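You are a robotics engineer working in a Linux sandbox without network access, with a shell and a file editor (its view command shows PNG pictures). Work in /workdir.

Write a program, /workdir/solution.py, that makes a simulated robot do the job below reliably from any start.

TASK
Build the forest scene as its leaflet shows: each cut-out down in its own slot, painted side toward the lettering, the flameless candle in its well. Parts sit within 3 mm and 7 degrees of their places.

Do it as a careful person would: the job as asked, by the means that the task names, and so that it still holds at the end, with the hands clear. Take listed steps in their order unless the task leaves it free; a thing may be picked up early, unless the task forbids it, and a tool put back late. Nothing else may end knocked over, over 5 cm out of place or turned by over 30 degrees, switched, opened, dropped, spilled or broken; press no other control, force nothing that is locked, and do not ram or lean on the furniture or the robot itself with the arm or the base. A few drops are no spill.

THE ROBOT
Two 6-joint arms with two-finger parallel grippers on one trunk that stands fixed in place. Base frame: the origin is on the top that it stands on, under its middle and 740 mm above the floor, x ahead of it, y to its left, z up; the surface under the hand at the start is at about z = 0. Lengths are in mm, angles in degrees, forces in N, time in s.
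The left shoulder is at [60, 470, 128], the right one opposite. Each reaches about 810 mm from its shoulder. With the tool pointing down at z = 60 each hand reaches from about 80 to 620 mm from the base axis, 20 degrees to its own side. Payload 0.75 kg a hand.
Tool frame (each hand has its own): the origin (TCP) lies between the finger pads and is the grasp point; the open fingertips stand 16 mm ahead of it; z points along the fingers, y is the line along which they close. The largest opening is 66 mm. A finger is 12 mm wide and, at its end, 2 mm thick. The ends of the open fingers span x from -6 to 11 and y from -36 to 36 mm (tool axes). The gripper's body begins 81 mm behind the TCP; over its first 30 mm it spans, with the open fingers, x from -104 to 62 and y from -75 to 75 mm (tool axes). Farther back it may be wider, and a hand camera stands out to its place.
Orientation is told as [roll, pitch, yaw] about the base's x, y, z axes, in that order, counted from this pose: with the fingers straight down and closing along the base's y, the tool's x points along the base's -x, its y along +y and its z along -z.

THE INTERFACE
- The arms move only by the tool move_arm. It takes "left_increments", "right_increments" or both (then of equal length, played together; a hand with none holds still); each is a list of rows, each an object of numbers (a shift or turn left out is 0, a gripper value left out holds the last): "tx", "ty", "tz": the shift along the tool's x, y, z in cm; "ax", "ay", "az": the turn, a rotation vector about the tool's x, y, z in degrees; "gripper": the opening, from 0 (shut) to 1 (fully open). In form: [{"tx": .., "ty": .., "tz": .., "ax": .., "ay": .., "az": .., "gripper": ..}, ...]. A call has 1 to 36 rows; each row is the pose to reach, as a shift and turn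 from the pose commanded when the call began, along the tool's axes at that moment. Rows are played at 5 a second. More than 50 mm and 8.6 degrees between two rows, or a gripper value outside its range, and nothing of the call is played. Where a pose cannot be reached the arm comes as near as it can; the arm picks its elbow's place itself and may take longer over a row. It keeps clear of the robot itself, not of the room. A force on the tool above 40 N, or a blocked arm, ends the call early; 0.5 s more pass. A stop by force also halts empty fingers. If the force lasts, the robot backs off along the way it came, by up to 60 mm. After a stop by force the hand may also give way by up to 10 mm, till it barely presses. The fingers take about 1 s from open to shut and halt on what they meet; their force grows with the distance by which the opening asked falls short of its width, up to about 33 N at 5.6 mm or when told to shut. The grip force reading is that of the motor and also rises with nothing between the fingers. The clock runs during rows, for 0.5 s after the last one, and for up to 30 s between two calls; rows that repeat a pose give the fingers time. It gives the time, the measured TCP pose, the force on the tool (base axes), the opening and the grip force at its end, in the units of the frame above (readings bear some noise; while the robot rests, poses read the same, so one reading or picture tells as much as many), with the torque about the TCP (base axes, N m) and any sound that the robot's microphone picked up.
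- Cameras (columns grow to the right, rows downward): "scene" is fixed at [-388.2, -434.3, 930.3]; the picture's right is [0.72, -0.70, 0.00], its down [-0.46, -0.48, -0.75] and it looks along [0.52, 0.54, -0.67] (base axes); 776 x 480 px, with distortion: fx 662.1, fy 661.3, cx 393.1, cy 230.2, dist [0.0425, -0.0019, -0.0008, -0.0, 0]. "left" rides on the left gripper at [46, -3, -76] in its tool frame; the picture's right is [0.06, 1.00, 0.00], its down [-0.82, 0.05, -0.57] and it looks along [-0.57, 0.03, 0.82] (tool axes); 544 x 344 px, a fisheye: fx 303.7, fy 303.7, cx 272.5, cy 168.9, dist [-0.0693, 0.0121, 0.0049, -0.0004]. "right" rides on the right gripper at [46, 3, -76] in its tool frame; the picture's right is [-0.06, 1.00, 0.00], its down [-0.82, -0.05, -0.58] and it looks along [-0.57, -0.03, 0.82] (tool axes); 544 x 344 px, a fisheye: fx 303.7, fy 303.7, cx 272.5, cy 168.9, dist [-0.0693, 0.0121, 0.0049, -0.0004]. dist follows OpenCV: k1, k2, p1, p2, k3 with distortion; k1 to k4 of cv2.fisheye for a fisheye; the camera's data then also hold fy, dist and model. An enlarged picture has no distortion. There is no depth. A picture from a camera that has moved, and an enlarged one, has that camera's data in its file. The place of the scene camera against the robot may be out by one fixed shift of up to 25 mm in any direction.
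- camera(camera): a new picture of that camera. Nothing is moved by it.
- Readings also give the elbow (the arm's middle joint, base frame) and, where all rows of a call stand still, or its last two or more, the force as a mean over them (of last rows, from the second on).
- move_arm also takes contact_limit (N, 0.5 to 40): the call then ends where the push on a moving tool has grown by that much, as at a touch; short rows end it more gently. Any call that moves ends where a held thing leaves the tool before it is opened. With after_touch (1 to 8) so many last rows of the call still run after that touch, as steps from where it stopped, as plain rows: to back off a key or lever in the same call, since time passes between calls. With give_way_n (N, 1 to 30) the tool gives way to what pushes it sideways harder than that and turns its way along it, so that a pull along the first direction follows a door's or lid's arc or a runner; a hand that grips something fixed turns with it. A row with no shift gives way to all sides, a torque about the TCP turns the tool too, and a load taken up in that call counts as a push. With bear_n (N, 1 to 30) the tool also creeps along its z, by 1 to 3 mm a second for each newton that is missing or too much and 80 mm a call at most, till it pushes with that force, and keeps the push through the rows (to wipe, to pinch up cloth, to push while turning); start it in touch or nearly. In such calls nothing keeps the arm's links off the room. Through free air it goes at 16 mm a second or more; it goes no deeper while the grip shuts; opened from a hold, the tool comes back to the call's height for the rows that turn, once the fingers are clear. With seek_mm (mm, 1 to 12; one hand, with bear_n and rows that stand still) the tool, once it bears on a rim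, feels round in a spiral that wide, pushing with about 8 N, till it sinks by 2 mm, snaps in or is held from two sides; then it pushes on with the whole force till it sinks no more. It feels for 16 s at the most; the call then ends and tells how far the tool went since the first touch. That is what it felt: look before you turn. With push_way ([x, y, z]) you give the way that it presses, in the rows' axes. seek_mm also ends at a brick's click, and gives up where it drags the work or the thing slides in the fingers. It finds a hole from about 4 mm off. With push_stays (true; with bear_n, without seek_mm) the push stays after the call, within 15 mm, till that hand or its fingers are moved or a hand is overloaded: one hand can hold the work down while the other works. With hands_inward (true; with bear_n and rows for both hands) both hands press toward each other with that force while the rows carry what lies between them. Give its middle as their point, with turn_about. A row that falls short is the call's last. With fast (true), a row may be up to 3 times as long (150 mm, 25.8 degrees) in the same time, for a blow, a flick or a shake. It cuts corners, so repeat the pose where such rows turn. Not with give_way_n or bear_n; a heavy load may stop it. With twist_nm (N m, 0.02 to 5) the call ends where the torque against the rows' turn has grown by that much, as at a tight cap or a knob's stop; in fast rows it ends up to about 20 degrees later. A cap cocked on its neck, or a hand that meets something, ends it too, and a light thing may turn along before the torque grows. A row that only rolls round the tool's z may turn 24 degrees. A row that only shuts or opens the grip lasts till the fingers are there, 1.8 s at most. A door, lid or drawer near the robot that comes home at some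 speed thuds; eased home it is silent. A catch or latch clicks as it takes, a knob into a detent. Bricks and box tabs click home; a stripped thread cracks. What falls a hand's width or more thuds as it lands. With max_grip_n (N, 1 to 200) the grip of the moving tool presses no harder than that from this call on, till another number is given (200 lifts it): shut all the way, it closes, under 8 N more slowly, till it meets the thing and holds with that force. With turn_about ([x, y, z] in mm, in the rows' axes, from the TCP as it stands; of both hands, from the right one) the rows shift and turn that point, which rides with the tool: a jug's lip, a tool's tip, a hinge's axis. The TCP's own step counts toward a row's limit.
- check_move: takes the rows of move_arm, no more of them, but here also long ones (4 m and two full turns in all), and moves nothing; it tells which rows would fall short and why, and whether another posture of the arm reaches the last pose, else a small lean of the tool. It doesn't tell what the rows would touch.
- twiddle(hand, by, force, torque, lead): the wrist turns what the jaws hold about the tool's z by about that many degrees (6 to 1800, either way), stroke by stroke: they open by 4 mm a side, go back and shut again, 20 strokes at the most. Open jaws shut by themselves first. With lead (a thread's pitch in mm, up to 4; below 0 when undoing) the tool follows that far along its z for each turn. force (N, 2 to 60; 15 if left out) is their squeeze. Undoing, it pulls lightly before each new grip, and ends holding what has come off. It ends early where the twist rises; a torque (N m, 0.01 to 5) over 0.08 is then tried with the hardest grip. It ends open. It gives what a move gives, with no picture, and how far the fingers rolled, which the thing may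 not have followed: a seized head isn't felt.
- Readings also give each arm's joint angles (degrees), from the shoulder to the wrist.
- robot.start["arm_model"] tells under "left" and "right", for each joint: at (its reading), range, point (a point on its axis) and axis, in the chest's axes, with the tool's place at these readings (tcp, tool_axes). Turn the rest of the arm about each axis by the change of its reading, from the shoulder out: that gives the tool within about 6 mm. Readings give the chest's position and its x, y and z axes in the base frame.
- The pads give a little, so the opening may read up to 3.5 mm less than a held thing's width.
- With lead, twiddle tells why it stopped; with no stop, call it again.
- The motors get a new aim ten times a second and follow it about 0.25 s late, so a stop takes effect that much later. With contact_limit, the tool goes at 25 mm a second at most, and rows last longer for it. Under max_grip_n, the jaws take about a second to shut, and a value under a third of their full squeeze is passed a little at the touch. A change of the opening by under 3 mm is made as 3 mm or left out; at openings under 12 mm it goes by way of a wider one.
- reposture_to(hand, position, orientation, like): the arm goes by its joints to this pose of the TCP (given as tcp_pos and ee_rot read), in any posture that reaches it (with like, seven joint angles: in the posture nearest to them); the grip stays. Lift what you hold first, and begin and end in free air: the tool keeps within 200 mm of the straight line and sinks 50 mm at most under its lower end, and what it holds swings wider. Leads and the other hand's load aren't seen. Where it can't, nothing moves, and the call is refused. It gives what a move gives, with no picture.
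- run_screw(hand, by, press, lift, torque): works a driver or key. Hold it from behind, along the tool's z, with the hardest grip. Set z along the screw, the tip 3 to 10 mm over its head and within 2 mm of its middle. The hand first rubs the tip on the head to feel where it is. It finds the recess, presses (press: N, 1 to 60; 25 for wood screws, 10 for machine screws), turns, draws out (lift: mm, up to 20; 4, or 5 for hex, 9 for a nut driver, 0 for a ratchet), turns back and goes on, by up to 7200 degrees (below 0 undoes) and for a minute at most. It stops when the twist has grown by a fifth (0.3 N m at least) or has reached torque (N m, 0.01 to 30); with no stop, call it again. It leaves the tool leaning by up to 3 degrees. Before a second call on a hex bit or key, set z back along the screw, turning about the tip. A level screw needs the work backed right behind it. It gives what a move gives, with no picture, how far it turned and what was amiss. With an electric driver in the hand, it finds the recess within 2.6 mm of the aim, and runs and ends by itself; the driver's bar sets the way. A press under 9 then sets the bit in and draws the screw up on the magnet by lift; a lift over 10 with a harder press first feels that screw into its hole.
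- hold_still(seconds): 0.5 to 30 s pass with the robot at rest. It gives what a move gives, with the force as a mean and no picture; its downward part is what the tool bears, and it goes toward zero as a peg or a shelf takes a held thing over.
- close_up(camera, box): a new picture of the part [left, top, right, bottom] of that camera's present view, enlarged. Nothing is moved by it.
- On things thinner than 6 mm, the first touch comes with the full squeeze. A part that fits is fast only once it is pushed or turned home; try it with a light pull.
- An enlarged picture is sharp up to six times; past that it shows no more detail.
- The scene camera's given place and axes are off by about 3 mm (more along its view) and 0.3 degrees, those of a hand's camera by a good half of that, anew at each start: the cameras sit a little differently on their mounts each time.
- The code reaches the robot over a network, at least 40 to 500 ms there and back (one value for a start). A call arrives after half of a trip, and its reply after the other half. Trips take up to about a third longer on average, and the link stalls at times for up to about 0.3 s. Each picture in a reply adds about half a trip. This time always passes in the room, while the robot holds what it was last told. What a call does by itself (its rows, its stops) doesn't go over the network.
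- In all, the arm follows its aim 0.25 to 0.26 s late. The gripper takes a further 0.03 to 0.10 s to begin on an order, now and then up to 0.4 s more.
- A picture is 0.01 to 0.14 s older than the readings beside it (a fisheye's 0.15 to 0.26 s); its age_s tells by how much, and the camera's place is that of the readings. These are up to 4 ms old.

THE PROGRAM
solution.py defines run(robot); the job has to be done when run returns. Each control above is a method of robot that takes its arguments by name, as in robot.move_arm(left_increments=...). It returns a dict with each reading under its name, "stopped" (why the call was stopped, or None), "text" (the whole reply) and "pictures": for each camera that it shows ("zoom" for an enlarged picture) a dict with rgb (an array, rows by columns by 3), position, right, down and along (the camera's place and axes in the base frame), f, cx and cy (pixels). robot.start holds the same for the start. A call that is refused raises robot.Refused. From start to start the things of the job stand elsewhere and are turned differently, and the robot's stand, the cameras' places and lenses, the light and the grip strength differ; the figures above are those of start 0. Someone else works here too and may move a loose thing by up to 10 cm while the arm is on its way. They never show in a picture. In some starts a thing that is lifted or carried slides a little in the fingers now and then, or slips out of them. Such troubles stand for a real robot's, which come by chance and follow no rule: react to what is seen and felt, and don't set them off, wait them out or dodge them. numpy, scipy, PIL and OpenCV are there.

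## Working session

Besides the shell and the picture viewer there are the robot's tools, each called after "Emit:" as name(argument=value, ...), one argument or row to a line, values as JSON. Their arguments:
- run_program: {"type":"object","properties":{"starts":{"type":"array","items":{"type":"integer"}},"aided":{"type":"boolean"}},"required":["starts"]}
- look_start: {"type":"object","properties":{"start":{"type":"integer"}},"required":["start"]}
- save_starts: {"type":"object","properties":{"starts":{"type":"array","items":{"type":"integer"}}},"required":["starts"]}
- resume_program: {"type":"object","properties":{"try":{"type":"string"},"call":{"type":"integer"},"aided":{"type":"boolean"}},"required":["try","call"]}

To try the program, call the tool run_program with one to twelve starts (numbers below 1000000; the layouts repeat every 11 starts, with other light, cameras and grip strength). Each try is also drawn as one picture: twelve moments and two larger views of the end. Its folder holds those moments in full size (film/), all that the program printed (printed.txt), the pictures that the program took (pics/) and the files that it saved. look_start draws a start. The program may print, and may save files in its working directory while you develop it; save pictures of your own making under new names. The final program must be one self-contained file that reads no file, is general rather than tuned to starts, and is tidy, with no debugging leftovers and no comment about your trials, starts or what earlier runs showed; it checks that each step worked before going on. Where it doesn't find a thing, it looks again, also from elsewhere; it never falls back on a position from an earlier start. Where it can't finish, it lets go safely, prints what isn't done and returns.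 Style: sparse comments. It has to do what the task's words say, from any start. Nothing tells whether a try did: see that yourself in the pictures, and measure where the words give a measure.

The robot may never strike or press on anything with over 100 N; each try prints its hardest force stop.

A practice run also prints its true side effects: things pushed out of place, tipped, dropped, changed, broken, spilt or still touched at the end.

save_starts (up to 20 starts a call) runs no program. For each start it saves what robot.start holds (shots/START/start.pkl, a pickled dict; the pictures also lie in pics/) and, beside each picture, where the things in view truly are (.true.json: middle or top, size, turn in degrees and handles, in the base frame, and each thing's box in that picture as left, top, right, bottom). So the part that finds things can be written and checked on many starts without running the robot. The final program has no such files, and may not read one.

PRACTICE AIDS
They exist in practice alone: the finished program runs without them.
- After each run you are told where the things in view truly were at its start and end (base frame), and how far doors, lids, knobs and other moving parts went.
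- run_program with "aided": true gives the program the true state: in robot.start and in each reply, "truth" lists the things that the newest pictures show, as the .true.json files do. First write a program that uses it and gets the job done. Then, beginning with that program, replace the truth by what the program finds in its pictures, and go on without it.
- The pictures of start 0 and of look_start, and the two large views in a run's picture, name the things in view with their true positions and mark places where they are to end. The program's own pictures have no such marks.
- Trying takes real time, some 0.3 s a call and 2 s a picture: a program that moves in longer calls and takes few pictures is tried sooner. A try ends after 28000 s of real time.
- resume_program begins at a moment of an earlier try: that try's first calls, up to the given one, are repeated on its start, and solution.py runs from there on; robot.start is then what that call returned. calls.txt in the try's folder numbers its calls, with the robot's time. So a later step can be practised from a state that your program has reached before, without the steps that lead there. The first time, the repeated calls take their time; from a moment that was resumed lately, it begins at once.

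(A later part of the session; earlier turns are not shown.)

```bash
cd /workdir; cat dev/capture.py; cat dev/geo.py; ls runs/007_start4 runs/007_start4/pics | head -80; cat runs/007_start4/printed.txt | head -100
```

```text
import numpy as np, pickle, cv2, time
from scipy.spatial.transform import Rotation as Rot
R0=np.diag([-1.,1.,-1.])
def rot_of(rpy): return Rot.from_euler('xyz',rpy,degrees=True).as_matrix()@R0
def pose(r,h): return np.array(r[h+'_tcp_pos'],float), rot_of(r[h+'_ee_rot'])
class Rec:
    def __init__(s,robot):
        s.r=robot; s.last=dict(robot.start); s.log=[('start',{},robot.start)]; s.Refused=robot.Refused
    def __getattr__(s,n):
        f=getattr(s.r,n)
        def g(**k):
            o=f(**k); s.log.append((n,k,o))
            if 'left_tcp_pos' in o or 'right_tcp_pos' in o: s.last.update(o)
            return o
        return g
    def save(s): pickle.dump(s.log,open('log.pkl','wb'))
def rows_to(p0,Ra,p1,Rb,grip=None,step=40,astep=8):
    d=Ra.T@(np.array(p1)-p0); w=Rot.from_matrix(Ra.T@Rb).as_rotvec(degrees=True)
    n=int(max(1,np.ceil(np.linalg.norm(d)/step),np.ceil(np.linalg.norm(w)/astep)))
    rows=[]
    for i in range(1,n+1):
        t=i/n
        r=dict(tx=d[0]*t/10,ty=d[1]*t/10,tz=d[2]*t/10,ax=w[0]*t,ay=w[1]*t,az=w[2]*t)
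        if grip is not None: r['gripper']=grip
        rows.append({k:float(v) for k,v in r.items()})
    return rows
def goto(R,h,p,rpy,grip=None,**k):
    p0,Ra=pose(R.last,h)
    rows=rows_to(p0,Ra,p,rot_of(rpy),grip)
    rows+= [rows[-1]]
    o=R.move_arm(**{h+'_increments':rows},**k)
    print(h,p,rpy,'->',o[h+'_tcp_pos'],o[h+'_ee_rot'],o[h+'_joint angles'],o['stopped'],o['time_s'])
    return o
class Arm:
    def __init__(s,R,h): s.R=R; s.h=h; s.p,s.M=pose(R.last,h)
    def rep(s,p,rpy):
        o=s.R.reposture_to(hand=s.h,position=list(map(float,p)),orientation=list(map(float,rpy)))
        s.p,s.M=np.array(p,float),rot_of(rpy); o['cmd']=(s.p.copy(),s.M.copy()); s.show(o); return o
    def go(s,p,rpy=None,grip=None,hold=0,step=40,astep=8,**k):
        M=s.M if rpy is None else (rot_of(rpy) if np.ndim(rpy)==1 else rpy)
        rows=rows_to(s.p,s.M,p,M,grip,step,astep); rows+=[rows[-1]]*hold
        o=s.R.move_arm(**{s.h+'_increments':rows},**k)
        s.p,s.M=np.array(p,float),M; o['cmd']=(s.p.copy(),s.M.copy()); s.show(o); return o
    def show(s,o):
        h=s.h; print(len(s.R.log)-1,h,np.round(s.p,1),'->',o[h+'_tcp_pos'],o[h+'_ee_rot'],o[h+'_ft_force'],o[h+'_width'],o['stopped'],o['time_s'])
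def project(c,P):
    P=np.atleast_2d(P)-c['position']; x=P@c['right']; y=P@c['down']; z=P@c['along']
    if c.get('model')=='fisheye':
        r=np.hypot(x,y)+1e-12; t=np.arctan2(r,z); k=c['dist']
        s=t*(1+k[0]*t**2+k[1]*t**4+k[2]*t**6+k[3]*t**8)/r; u,v=x*s,y*s
    else:
        u,v=x/z,y/z
        if 'dist' in c:
            k=c['dist']; r2=u*u+v*v; s=1+k[0]*r2+k[1]*r2*r2+k[4]*r2**3
            u,v=u*s+2*k[2]*u*v+k[3]*(r2+2*u*u), v*s+k[2]*(r2+2*v*v)+2*k[3]*u*v
    return np.c_[c['cx']+c['f']*u,c['cy']+c.get('fy',c['f'])*v]
def box_at(c,P,rad,mn=0):
    u=project(c,P)[0]; r=max(mn,rad*c['f']/np.linalg.norm(np.array(P)-c['position']))
    H,W=c['rgb'].shape[:2]
    return [float(max(0,u[0]-r)),float(max(0,u[1]-r)),float(min(W,u[0]+r)),float(min(H,u[1]+r))]
import numpy as np
from scipy.spatial.transform import Rotation as Rot
def Rz(a): c,s=np.cos(a),np.sin(a); return np.array([[c,-s,0],[s,c,0],[0,0,1.]])
def Ry(a): c,s=np.cos(a),np.sin(a); return np.array([[c,0,s],[0,1.,0],[-s,0,c]])
def fk(q,h):
    s=-1 if h=='left' else 1
    q=np.radians(q)
    p=np.array([60,-470.*s,128]); R=Rz(s*q[0]); ax=[s*R[:,2]]; pt=[p]
    ax.append(R[:,1]); pt.append(p); R=R@Ry(q[1]); p=p+R@[60,0,300]
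    ax.append(R[:,1]); pt.append(p); R=R@Ry(q[2]); p=p+R@[0,0,300]
    ax.append(s*R[:,2]); pt.append(p); R=R@Rz(s*q[3])
    ax.append(R[:,1]); pt.append(p); R=R@Ry(q[4])
    ax.append(s*R[:,2]); pt.append(p); R=R@Rz(s*q[5]); p=p+R@[0,0,200]
    J=np.array([np.r_[np.cross(a,p-o),a] for a,o in zip(ax,pt)]).T
    return p,R,J
def ik(p,R,h,q0):
    q=np.array(q0,float)
    for i in range(30):
        p1,R1,J=fk(q,h)
        e=np.r_[p-p1,Rot.from_matrix(R@R1.T).as_rotvec()]
        d=np.degrees(np.linalg.solve(J,e)); d*=min(1,20/max(abs(d).max(),1e-9)); q+=d
        if abs(d).max()<1e-5: break
    return q
def Tof(R,p):
    T=np.eye(4); T[:3,:3]=R; T[:3,3]=p; return T
def run(robot):
    R=Rec(robot)
    try:
        sc=robot.start['pictures']['scene']
        L=Arm(R,'left'); dq=np.array([0,.55,0,.2,.2,2.6]); ff=np.array([0,-.6,-.35,0,0,0])
        L.rep([240,212,250],[0,0,0])
        st={'q':np.array([54,-8,97,0,90,54.])}
        def Q(T,q0):
            a=np.degrees(np.arctan2(470-T[1,3],T[0,3]-60)); y=np.degrees(np.arctan2(-T[1,0],-T[0,0]))
            return ik(T[:3,3],T[:3,:3],'left',[a,0,90,0,90,(a+y+180)%360-180])
        def jgo(T,fix=0,grip=None):
            q1=Q(T,st['q'])-dq+ff; q0=st['q']; 
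            for it in range(fix+1):
                n=int(max(1,np.abs(q1-q0).sum()/8,np.linalg.norm(fk(q1,"left")[0]-fk(q0,"left")[0])/25))+1
                P=[fk(q0+(q1-q0)*k/n,'left')[:2] for k in range(1,n+1)]
                while P:
                    ch,P=P[:18],P[18:]; rows=[]
                    for p,M in ch:
                        d=L.M.T@(p-L.p)/10; w=Rot.from_matrix(L.M.T@M).as_rotvec(degrees=True)
                        rows.append(dict(zip(['tx','ty','tz','ax','ay','az'],map(float,np.r_[d,w]))))
                        if grip is not None: rows[-1]['gripper']=grip
                    o=R.move_arm(left_increments=rows); L.p,L.M=ch[-1]; o['cmd']=ch[-1]; L.show(o)
                    if 'reach' in o['text']: print(o['text'])
                q0=q1.copy(); st['q']=q0
                qm=ik(*pose(o,'left'),'left',q0); q1=q1+(Q(T,q0)-dq-qm)
        G={'mountain':((375,400),(0,108),0),'cabin':((290,415),(0,55),0),'bear':((205,370),(0,30),0),'moose':((205,-20),(-8,34),10),'fir':((290,30),(0,72),10),'forest':((375,0),(-10,62),15)}
        for k,(n,((x,y),(gx,gz),lean)) in enumerate(G.items()):
            P=Tof(Rz(-np.pi/2),[x,y,6]); l=np.radians(lean); s=-1
            z=np.array([np.sin(l),0,-np.cos(l)]); xx=s*np.array([np.cos(l),0,np.sin(l)])
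            g=Tof(np.c_[xx,np.cross(z,xx),z],[gx,0,gz])
            up=lambda h:Tof(np.eye(3),[0,0,h])@P@g
            jgo(up(190-gz),grip=.4); jgo(up(45),fix=1)
            R.close_up(camera='left',box=[130,0,415,180])
            jgo(up(0),fix=2)
            R.close_up(camera='left',box=[130,0,415,180])
            L.go(L.p,grip=0,hold=3)
            R.close_up(camera='left',box=[130,0,415,180]); R.close_up(camera='left',box=[212,0,333,121])
            jgo(up(25)); R.close_up(camera='left',box=[212,0,333,121]); jgo(up(130)); 
            for C in ([330,220,170],[230,212,130]):
                C=np.array(C,float); v=C-sc['position']; v/=np.linalg.norm(v); ex=np.cross(v,[0,0,1]); ex/=np.linalg.norm(ex)
                S=Tof(np.c_[ex,v,np.cross(ex,v)],C)@Tof(np.eye(3),[0,0,-gz*.6])
                jgo(S@g); o=R.close_up(camera='scene',box=[b+d for b,d in zip(box_at(sc,C,max(55,gz*.8)*1.6),np.array([0,1,0,-1])*max(55,gz*.8)*.42)]); o['piece']=(n,S,g)
            R.close_up(camera='left',box=[212,0,333,121])
            if n=='bear':
                o=R.close_up(camera='scene',box=box_at(sc,C+[0,0,70],130)); o['piece']=(n,S,g)
                S=Tof(np.c_[v,-ex,np.cross(v,-ex)],C+[0,0,50])@Tof(Ry(np.radians(-20)),[0,0,0]); jgo(S@g); o=R.close_up(camera='scene',box=box_at(sc,C+[0,0,110],130)); o['piece']=(n,S,g)
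            jgo(Tof(Rz(-np.pi/2),[330,230,130])@g); jgo(Tof(Rz(-np.pi/2),[330-k*8,220,12+k*6])@g); L.go(L.p,grip=1,hold=3); jgo(Tof(Rz(-np.pi/2),[330,230,210-gz])@g)
    finally:
        R.save()
import sys; sys.path.insert(0,'/workdir/dev')
from common import *; from view import *
from scipy.ndimage import map_coordinates, gaussian_filter
from scipy.optimize import least_squares
np.set_printoptions(precision=2,suppress=True,linewidth=200)
def load(n): return pickle.load(open(f'/workdir/runs/{n}/log.pkl','rb'))
def pic(log,i): return list(log[i][2]['pictures'].values())[0]
def T_of(R,p):
    T=np.eye(4); T[:3,:3]=R; T[:3,3]=p; return T
def Tv(v): return T_of(Rot.from_rotvec(v[3:]).as_matrix(),v[:3])
def app(T,P): return np.asarray(P,float)@T[:3,:3].T+T[:3,3]
def Tyaw(p,yaw): return T_of(Rot.from_euler('z',yaw,degrees=True).as_matrix(),p)
def pnp(c,T,P,U):
    r=least_squares(lambda v:(project(c,app(T@Tv(v),P))-np.array(U)).ravel(),np.zeros(6),x_scale=[1,1,1,.01,.01,.01])
    return T@Tv(r.x)
def refine(cs,T,segs,ranges=(4,2,1,1),verbose=True):
    P=[];D=[]
    for a,b in segs:
        a,b=np.array(a,float),np.array(b,float); L=np.linalg.norm(b-a); n=max(2,int(L/1.5))
        for t in (np.arange(n)+.5)/n: P.append(a+(b-a)*t); D.append((b-a)/L)
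    P=np.array(P);D=np.array(D)
    for rg in ranges:
        obs=[]
        for c in cs:
            im=gaussian_filter(c['rgb'].astype(float),(1,1,0)); H,W=im.shape[:2]
            u=project(c,app(T,P)); t=project(c,app(T,P+D*.1))-u; t/=np.linalg.norm(t,axis=1)[:,None]; n=np.c_[-t[:,1],t[:,0]]
            sc=c['f']/np.linalg.norm(T[:3,3]-c['position']); r=max(3,int(rg*sc))
            s=np.arange(-r,r+.1,.5); q=u[:,None]+n[:,None]*s[None,:,None]
            ok=(q.min((1,2))>2)&(q[...,0].max(1)<W-2)&(q[...,1].max(1)<H-2)
            v=np.stack([map_coordinates(im[...,k],[q[...,1]-OFF,q[...,0]-OFF],order=1) for k in range(3)],-1)
            g=np.linalg.norm(np.gradient(v,axis=1),axis=2); k=g[:,1:-1].argmax(1)+1; i=np.arange(len(k))
            a,b,d=g[i,k-1],g[i,k],g[i,k+1]; off=s[k]+.5*np.clip(.5*(a-d)/(a-2*b+d-1e-9),-1,1)
            ok&=b>2
            obs.append((c,P[ok],(u+n*off[:,None])[ok],n[ok],sc))
        f=lambda v:np.concatenate([((project(c,app(T@Tv(v),p))-u)*n).sum(1)/sc for c,p,u,n,sc in obs if len(p)])
        r=least_squares(f,np.zeros(6),x_scale=[1,1,1,.01,.01,.01],loss='cauchy',f_scale=rg*.1); T=T@Tv(r.x)
    if verbose: print('n',len(r.fun),'med',np.median(abs(r.fun)).round(3),'in',(abs(r.fun)<.25).mean().round(2))
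    return T
OFF=0.5
def rectify(cs,T,x0,x1,y0,y1,res=8,plane='xy',w=0):
    X,Y=np.meshgrid(np.arange(x0,x1,1/res),np.arange(y1,y0,-1/res))
    P=np.c_[X.ravel(),Y.ravel(),np.full(X.size,w)]
    if plane=='xz': P=P[:,[0,2,1]]
    out=np.zeros(X.shape+(3,),np.uint8)
    for c in cs:
        u=(project(c,app(T,P))-OFF).astype(np.float32); H,W=c['rgb'].shape[:2]
        m=((u>1).all(1)&(u[:,0]<W-2)&(u[:,1]<H-2)).reshape(X.shape)
        o=cv2.remap(c['rgb'],u[:,0].reshape(X.shape),u[:,1].reshape(X.shape),cv2.INTER_CUBIC); out[m]=o[m]
    return out
def grid(im,x0,y1,res,step=10,col=(0,255,255)):
    im=im.copy(); ov=im.copy(); H,W=im.shape[:2]
    for x in np.arange(np.ceil(x0/step)*step,x0+W/res,step):
        u=int(round((x-x0)*res)); cv2.line(ov,(u,0),(u,H),col,1); cv2.putText(im,str(int(x)),(u+1,12),0,.4,col,1);cv2.putText(ov,str(int(x)),(u+1,12),0,.4,col,1)
    for y in np.arange(np.floor(y1/step)*step,y1-H/res,-step):
        v=int(round((y1-y)*res)); cv2.line(ov,(0,v),(W,v),col,1); cv2.putText(im,str(int(y)),(1,v-2),0,.4,col,1);cv2.putText(ov,str(int(y)),(1,v-2),0,.4,col,1)
    return cv2.addWeighted(im,.55,ov,.45,0)
def loop(pts): return [(pts[i],pts[(i+1)%len(pts)]) for i in range(len(pts))]
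def rect(x0,x1,y0,y1,z=0): return loop([(x0,y0,z),(x1,y0,z),(x1,y1,z),(x0,y1,z)])
def show(T): return f'{T[:3,3]} rpy {Rot.from_matrix(T[:3,:3]).as_euler("xyz",degrees=True)}'
from kin import *
def corrected(log,i,dq,h='left'):
    c=dict(pic(log,i)); j=i
    while h+'_tcp_pos' not in log[j][2]: j-=1
    o=log[j][2]; p,R=pose(o,h); q=ik(p,R,h,np.delete(o[h+'_joint angles'],2))
    p1,R1,_=fk(q+dq,h); E=T_of(R1,p1)@np.linalg.inv(T_of(R,p))
    c['position']=app(E,c['position'])
    for k in ('right','down','along'): c[k]=E[:3,:3]@c[k]
    return c
runs/007_start4:
calls.txt
film
film.png
log.pkl
pics
printed.txt
solution.py

runs/007_start4/pics:
000_left.json
000_left.png
000_right.json
000_right.png
000_scene.json
000_scene.png
007_zoom.json
007_zoom.png
012_zoom.json
012_zoom.png
014_zoom.json
014_zoom.png
015_zoom.json
015_zoom.png
018_zoom.json
018_zoom.png
023_zoom.json
023_zoom.png
026_zoom.json
026_zoom.png
027_zoom.json
027_zoom.png
029_zoom.json
029_zoom.png
030_zoom.json
030_zoom.png
033_zoom.json
033_zoom.png
034_zoom.json
034_zoom.png
046_zoom.json
046_zoom.png
051_zoom.json
051_zoom.png
053_zoom.json
053_zoom.png
054_zoom.json
054_zoom.png
056_zoom.json
056_zoom.png
062_zoom.json
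062_zoom.png
064_zoom.json
064_zoom.png
065_zoom.json
065_zoom.png
077_zoom.json
077_zoom.png
081_zoom.json
081_zoom.png
084_zoom.json
084_zoom.png
085_zoom.json
085_zoom.png
087_zoom.json
087_zoom.png
093_zoom.json
093_zoom.png
095_zoom.json
095_zoom.png
096_zoom.json
096_zoom.png
107_zoom.json
107_zoom.png
112_zoom.json
112_zoom.png
114_zoom.json
114_zoom.png
115_zoom.json
115_zoom.png
1 left [240. 212. 250.] -> [240.9, 212.4, 249.0] [0.4, 0.1, 0.1] [2.9, -3.6, 7.0] 66.0 None 1.8
2 left [219.9  24.1 181.9] -> [219.7, 28.6, 175.2] [-0.9, -8.7, -78.9] [-5.6, 16.5, -3.7] 25.9 None 6.3
3 left [206.1  -5.1 168.1] -> [206.7, -0.4, 159.2] [0.7, -10.1, -92.3] [-5.4, 17.0, -3.0] 25.9 None 7.6
4 left [206.5  -6.6 107. ] -> [207.7, -4.1, 106.0] [1.1, -11.0, -92.6] [0.6, -3.1, 6.1] 25.9 None 9.0
5 left [204.7  -7.2 100.9] -> [205.8, -5.1, 97.5] [0.9, -10.5, -92.8] [-1.3, 5.2, 2.1] 25.9 None 10.1
7 left [206.8  -7.6  62. ] -> [206.9, -7.8, 59.6] [1.1, -10.8, -92.7] [0.4, -3.2, 5.8] 25.9 None 11.7
8 left [206.   -5.   57.2] -> [205.7, -3.9, 51.3] [1.0, -10.4, -92.7] [2.4, -5.6, 4.2] 25.9 None 12.8
9 left [206.3  -6.2  60.8] -> [204.8, -3.9, 51.4] [0.7, -10.5, -93.2] [-2.4, 3.7, -0.5] 25.9 None 13.9
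11 left [206.3  -6.2  60.8] -> [204.8, -3.9, 51.4] [0.5, -10.6, -93.2] [-3.4, 7.5, 0.7] 5.3 None 16.2
14 left [206.7  -7.1  87. ] -> [205.2, -1.8, 61.6] [0.0, -8.7, -92.9] [-1.8, 0.0, -8.7] 5.3 None 18.0
16 left [206.4  -6.2 122.1] -> [205.8, -2.2, 95.2] [0.0, -8.7, -92.6] [0.1, 0.2, -9.3] 5.3 None 19.5
17 left [291.2 227.9 192.7] -> [294.4, 226.9, 184.7] [0.7, -9.9, -92.7] [11.2, -8.7, 2.1] 5.3 None 23.9
18 left [321.2 236.4 192.7] -> [321.6, 236.3, 185.3] [-33.9, -9.9, -23.7] [12.1, -5.3, 2.4] 5.3 None 27.2
20 left [220.8 227.3 151.1] -> [221.4, 229.5, 146.6] [-37.4, -10.0, -17.4] [12.4, -4.8, 2.5] 5.3 None 30.3
23 left [314.7 185.1 150.3] -> [311.2, 186.5, 145.6] [-33.2, -2.5, -28.4] [-12.2, 5.4, -2.4] 5.3 None 33.9
26 left [314.7 185.1 150.3] -> [312.5, 187.2, 145.7] [-2.9, 33.0, 59.4] [-1.2, 2.8, 1.6] 5.3 None 37.7
29 left [169.1 117.3 169.3] -> [169.4, 119.5, 153.3] [-10.9, -4.0, -53.7] [-0.1, 0.5, -9.2] 5.3 None 42.8
30 left [120.9 104.9 183.6] -> [121.0, 105.9, 168.9] [0.4, -9.1, -92.3] [1.3, -0.5, -8.6] 5.3 None 44.9
31 left [121.3 102.   68.3] -> [121.7, 101.6, 69.4] [1.1, -11.2, -92.9] [-0.5, -1.8, 7.1] 5.3 None 46.8
32 left [121.3 102.   68.3] -> [121.7, 102.1, 67.8] [0.9, -11.3, -92.9] [-1.5, 3.8, 1.7] 66.0 None 49.2
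33 left [120.8 105.3 199.6] -> [120.2, 105.9, 183.8] [0.4, -9.2, -93.0] [-0.1, 0.1, -8.5] 66.0 None 51.4
34 left [291.2  29.3 174.1] -> [287.1, 32.3, 168.4] [1.2, -15.0, -92.7] [-8.5, 15.0, -3.8] 25.9 None 54.7
35 left [291.4  28.9 159.1] -> [291.0, 29.7, 158.2] [1.7, -15.8, -92.8] [0.8, -3.0, 6.3] 25.9 None 55.8
36 left [291.2  29.2 152.8] -> [290.1, 30.3, 150.9] [1.3, -15.7, -93.2] [1.3, -3.6, 7.1] 25.9 None 57.0
38 left [292.   28.  114.1] -> [292.4, 28.1, 113.6] [1.5, -15.7, -92.8] [1.9, -2.3, 4.8] 25.9 None 58.4
39 left [290.6  29.5 107.3] -> [289.9, 29.9, 105.1] [1.5, -15.6, -92.9] [1.7, -3.0, 5.8] 25.9 None 59.6
40 left [291.7  29.1 109.1] -> [289.9, 29.8, 104.3] [1.4, -15.6, -93.1] [-4.9, 7.6, -0.3] 25.9 None 60.8
42 left [291.7  29.1 109.1] -> [288.9, 30.8, 102.5] [0.8, -15.2, -93.0] [-10.0, 14.5, -0.2] 5.5 None 63.1
45 left [291.7  28.5 139.1] -> [290.1, 31.4, 116.3] [0.4, -14.0, -92.8] [-3.4, 3.4, -7.5] 5.5 None 64.9
47 left [291.2  29.3 174.1] -> [290.2, 31.8, 148.4] [0.1, -13.6, -92.7] [0.6, 0.0, -8.4] 5.5 None 66.5
48 left [290.2 212.8 244.9] -> [292.1, 208.9, 233.6] [0.9, -15.0, -92.7] [10.9, -9.6, 3.8] 5.5 None 69.9
49 left [340.4 240.  210.2] -> [340.4, 239.5, 201.8] [-34.1, -14.4, -20.8] [9.6, -4.0, 5.0] 5.5 None 73.5
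51 left [240.  233.8 167.9] -> [241.0, 233.6, 162.4] [-37.6, -14.0, -14.1] [11.2, -5.1, 2.1] 5.5 None 76.6
54 left [305.1 159.1 224. ] -> [303.9, 161.7, 218.8] [-8.5, -21.4, -72.7] [-9.8, 9.2, -7.1] 5.5 None 81.6
55 left [330.3 130.7 236.8] -> [330.6, 132.8, 230.8] [1.6, -15.6, -92.3] [-10.0, 11.5, -7.5] 5.5 None 83.8
56 left [332.3 128.5 121.7] -> [331.6, 130.0, 122.6] [1.8, -15.8, -93.0] [2.2, -1.7, 6.3] 5.5 None 85.7
57 left [332.3 128.5 121.7] -> [331.6, 130.3, 121.2] [1.9, -15.8, -93.0] [1.6, -2.5, 5.2] 65.5 None 88.1
58 left [331.  130.  200.8] -> [331.3, 131.0, 181.4] [0.1, -14.1, -92.7] [0.2, -0.3, -9.3] 65.5 None 89.9
59 left [376.3  16.5 169.3] -> [375.4, 20.0, 160.8] [1.7, -21.8, -93.0] [-12.6, 14.4, -3.8] 26.6 None 92.2
60 left [376.5  16.2 154.3] -> [377.8, 16.6, 151.7] [2.1, -22.5, -92.9] [3.4, -3.9, 7.6] 26.6 None 93.3
61 left [374.6  16.7 148.9] -> [375.6, 16.4, 146.8] [1.7, -22.6, -93.1] [2.2, -1.6, 6.4] 26.6 None 94.5
63 left [377.2  15.4 109.2] -> [376.7, 17.1, 107.9] [2.3, -22.4, -93.3] [1.8, -2.2, 5.7] 26.6 None 96.0
64 left [376.7  15.  102.6] -> [376.9, 15.9, 99.9] [1.8, -22.3, -93.1] [2.9, -3.5, 6.1] 26.6 None 97.1
65 left [375.9  15.8 104. ] -> [376.7, 16.3, 99.5] [1.8, -22.3, -93.1] [-1.0, 0.8, 4.6] 26.6 None 98.3
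67 left [375.9  15.8 104. ] -> [375.9, 15.6, 99.7] [1.5, -22.5, -93.0] [1.3, -1.4, 4.2] 5.0 None 100.7
70 left [376.9  15.8 134.3] -> [376.2, 17.9, 113.1] [0.7, -21.2, -92.8] [-5.6, 7.0, -7.2] 5.0 None 102.5
72 left [376.3  16.5 169.3] -> [376.7, 17.7, 139.1] [0.0, -20.4, -92.5] [0.0, -0.1, -8.4] 5.0 None 104.0
73 left [290.2 229.7 238.6] -> [292.8, 227.8, 228.8] [1.5, -21.8, -93.0] [9.4, -9.3, 3.1] 5.0 None 107.9
74 left [324.6 246.4 208.1] -> [326.4, 245.4, 200.0] [-35.2, -19.7, -16.9] [12.5, -5.6, 2.8] 5.0 None 111.5
76 left [223.5 238.4 166.2] -> [224.5, 239.3, 162.1] [-38.8, -19.4, -9.7] [10.5, -4.3, 2.8] 5.0 None 114.8
79 left [304.  215.9 220.2] -> [303.4, 216.4, 215.9] [-4.5, -27.3, -76.4] [-10.2, 5.8, -7.2] 5.0 None 119.8
80 left [330.4 217.6 229.3] -> [327.2, 218.5, 223.1] [1.9, -22.2, -93.0] [-10.5, 5.7, -7.6] 5.0 None 121.5
81 left [332.8 216.  114.2] -> [332.8, 216.7, 117.1] [2.7, -22.9, -93.6] [1.1, -1.0, 8.1] 5.0 None 123.7
82 left [332.8 216.  114.2] -> [332.5, 217.7, 113.8] [2.7, -22.4, -93.7] [0.3, 1.0, 4.8] 65.5 None 126.0
83 left [331.  217.2 199.3] -> [331.1, 216.9, 183.4] [0.5, -21.6, -92.7] [0.2, -1.0, -8.2] 65.5 None 128.0
84 left [206.7 357.5 161.5] -> [207.8, 356.4, 160.6] [0.8, -0.5, -92.6] [9.8, -5.4, 2.2] 26.4 None 131.3
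85 left [207.9 356.5 102.4] -> [207.2, 356.8, 104.5] [1.5, -0.8, -92.6] [-0.5, -1.5, 7.8] 26.4 None 132.9
86 left [206.9 357.7  96.7] -> [206.3, 357.5, 98.6] [0.8, -0.4, -92.6] [0.3, -0.9, 7.5] 26.4 None 134.0
88 left [208.9 355.7  57.2] -> [209.5, 354.9, 60.4] [1.5, -0.9, -92.7] [0.8, 0.2, 7.4] 26.4 None 135.7
89 left [205.8 358.5  50.7] -> [206.9, 358.1, 52.2] [0.9, -0.4, -92.7] [-0.3, -1.3, 8.1] 26.4 None 136.8
90 left [205.3 357.9  52.2] -> [205.1, 359.0, 52.3] [0.4, -0.1, -92.8] [-0.2, 3.7, 0.2] 26.4 None 137.9
92 left [205.3 357.9  52.2] -> [204.8, 358.8, 52.3] [0.4, -0.1, -92.8] [3.4, 0.2, 0.9] 4.8 None 140.2
95 left [208.4 356.2  82.4] -> [204.1, 358.6, 74.9] [0.2, 0.1, -93.0] [0.0, -1.2, -10.1] 4.8 None 142.1
97 left [207.6 356.8 117.5] -> [205.5, 359.0, 108.8] [0.2, 0.1, -92.6] [2.7, 0.3, -9.5] 4.8 None 143.9
98 left [291.1 199.8 195. ] -> [290.0, 202.3, 190.5] [0.8, -0.5, -92.5] [-7.6, 10.3, -6.0] 4.8 None 147.4
99 left [346.4 224.3 193.7] -> [347.2, 224.5, 191.9] [-33.6, -2.8, -29.2] [-1.7, 0.8, 3.3] 4.8 None 151.0
101 left [247.2 217.8 151.7] -> [248.6, 219.5, 143.2] [-37.0, -1.6, -23.5] [13.2, -4.3, 0.5] 4.8 None 154.0
104 left [331.4 287.9 184.4] -> [329.6, 290.6, 179.8] [1.0, -0.6, -92.1] [-9.9, 7.6, -5.3] 4.8 None 158.9
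105 left [333.8 286.2  69.2] -> [334.3, 287.4, 71.2] [1.4, -0.8, -92.5] [0.9, -1.4, 6.8] 4.8 None 160.9
106 left [333.8 286.2  69.2] -> [334.1, 287.4, 69.3] [1.2, -0.7, -92.5] [0.2, 0.4, 5.4] 66.0 None 163.2
107 left [331.1 288.1 198.4] -> [330.7, 288.6, 184.9] [-0.4, 0.4, -92.4] [0.4, -0.9, -8.5] 66.0 None 165.3
108 left [291.8 393.1 162.7] -> [292.2, 390.5, 158.5] [0.2, 0.2, -92.8] [11.1, -4.7, 4.9] 25.9 None 168.1
109 left [293.2 392.6 107.6] -> [294.0, 391.0, 110.7] [1.5, -0.2, -92.8] [1.9, -0.3, 7.1] 25.9 None 169.5
110 left [290.2 394.9 100.3] -> [290.9, 393.9, 102.4] [1.0, 0.0, -92.7] [-0.6, -1.6, 7.5] 25.9 None 170.6
112 left [294.3 392.1  62.4] -> [294.5, 392.8, 64.8] [1.4, -0.1, -92.8] [2.4, -0.5, 7.2] 25.9 None 172.2
113 left [291.3 392.5  56. ] -> [291.2, 393.2, 56.8] [1.3, -0.1, -92.8] [2.1, 1.0, 6.5] 25.9 None 173.4
114 left [291.5 392.4  57.5] -> [288.2, 392.9, 55.0] [0.3, -0.1, -92.8] [-8.6, 1.7, -1.9] 25.9 None 174.6
116 left [291.5 392.4  57.5] -> [289.5, 393.1, 54.7] [0.3, 0.0, -92.8] [-8.5, 2.8, -0.1] 5.3 None 176.9
119 left [293.7 392.4  87.5] -> [290.6, 393.4, 77.5] [-0.2, 0.3, -92.6] [0.1, 0.3, -10.3] 5.0 None 178.7
121 left [292.8 392.7 122.6] -> [288.6, 394.0, 113.1] [0.0, 0.3, -92.6] [1.2, 0.6, -8.9] 5.0 None 180.2
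122 left [291.  189.8 199.1] -> [289.2, 190.8, 192.5] [1.1, -0.7, -92.7] [-7.1, 11.6, -7.5] 5.0 None 184.3
123 left [355.7 220.6 195.2] -> [354.0, 220.1, 193.7] [-33.9, -2.9, -29.1] [1.5, -1.4, 5.2] 5.0 None 187.8
125 left [256.8 215.1 153.2] -> [258.4, 215.1, 145.4] [-37.1, -1.5, -23.4] [13.5, -6.2, 0.7] 5.0 None 190.9
128 left [151.1 307.5 185.6] -> [152.7, 303.9, 183.8] [0.5, -0.8, -91.9] [6.5, -10.0, 3.5] 5.0 None 196.2
129 left [152.5 304.7  70.3] -> [154.7, 300.6, 77.6] [1.4, -2.4, -92.5] [1.1, -3.3, 27.2] 5.5 None 198.4
130 left [152.5 304.7  70.3] -> [153.4, 304.6, 71.4] [1.1, -1.3, -92.4] [0.3, 0.0, 6.5] 65.5 None 200.8
131 left [151.  307.7 195.6] -> [151.8, 309.9, 188.2] [0.3, 0.1, -92.4] [1.8, -0.5, -8.9] 65.5 None 203.1
132 left [346.2 406.9 178.6] -> [341.5, 408.5, 175.1] [0.9, 0.1, -92.6] [-11.4, 1.6, -4.3] 26.6 None 207.4
133 left [376.6 460.6 169.2] -> [371.9, 460.1, 163.4] [0.6, 0.2, -92.7] [-11.2, 0.3, -2.6] 26.6 None 208.9
134 left [377.  460.6 154.1] -> [375.8, 460.8, 154.5] [1.5, 0.2, -92.6] [1.9, 0.5, 6.3] 26.6 None 210.1
135 left [376.7 460.5 148.7] -> [375.8, 459.7, 149.4] [0.9, 0.4, -92.6] [0.6, 1.1, 6.4] 26.6 None 211.2
137 left [378.2 460.5 109. ] -> [376.4, 460.1, 110.4] [1.3, 0.3, -92.6] [2.0, -0.5, 6.9] 26.6 None 212.9
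138 left [377.7 461.  102.7] -> [376.2, 461.2, 101.6] [1.2, 0.3, -92.6] [-0.9, -0.6, 4.9] 26.6 None 214.1
139 left [377.5 460.4 105.1] -> [373.4, 460.6, 100.7] [0.2, 0.0, -92.7] [-13.0, -1.1, -3.5] 26.6 None 215.3
141 left [377.5 460.4 105.1] -> [373.4, 461.0, 100.7] [0.2, 0.1, -92.7] [-10.1, 1.0, 0.3] 5.0 None 217.6
144 left [377.5 460.6 134.1] -> [374.4, 461.4, 118.7] [-0.8, 0.2, -92.7] [-0.3, 0.9, -9.9] 5.0 None 219.4
146 left [376.6 460.6 169.2] -> [375.0, 461.3, 156.2] [-0.8, 0.3, -92.7] [0.2, 0.8, -9.2] 5.0 None 220.9
147 left [290.2 272.7 243. ] -> [292.7, 270.8, 229.9] [-0.2, 0.7, -92.7] [0.9, 0.4, -10.5] 5.0 None 224.5
148 left [286.6 266.5 208.2] -> [288.0, 266.4, 200.2] [-33.9, -1.5, -29.2] [13.8, -5.3, 3.6] 5.0 None 228.2
150 left [183.9 255.1 165.9] -> [185.4, 255.3, 160.8] [-37.1, -2.0, -23.4] [10.9, -3.7, 2.5] 5.0 None 231.6
```

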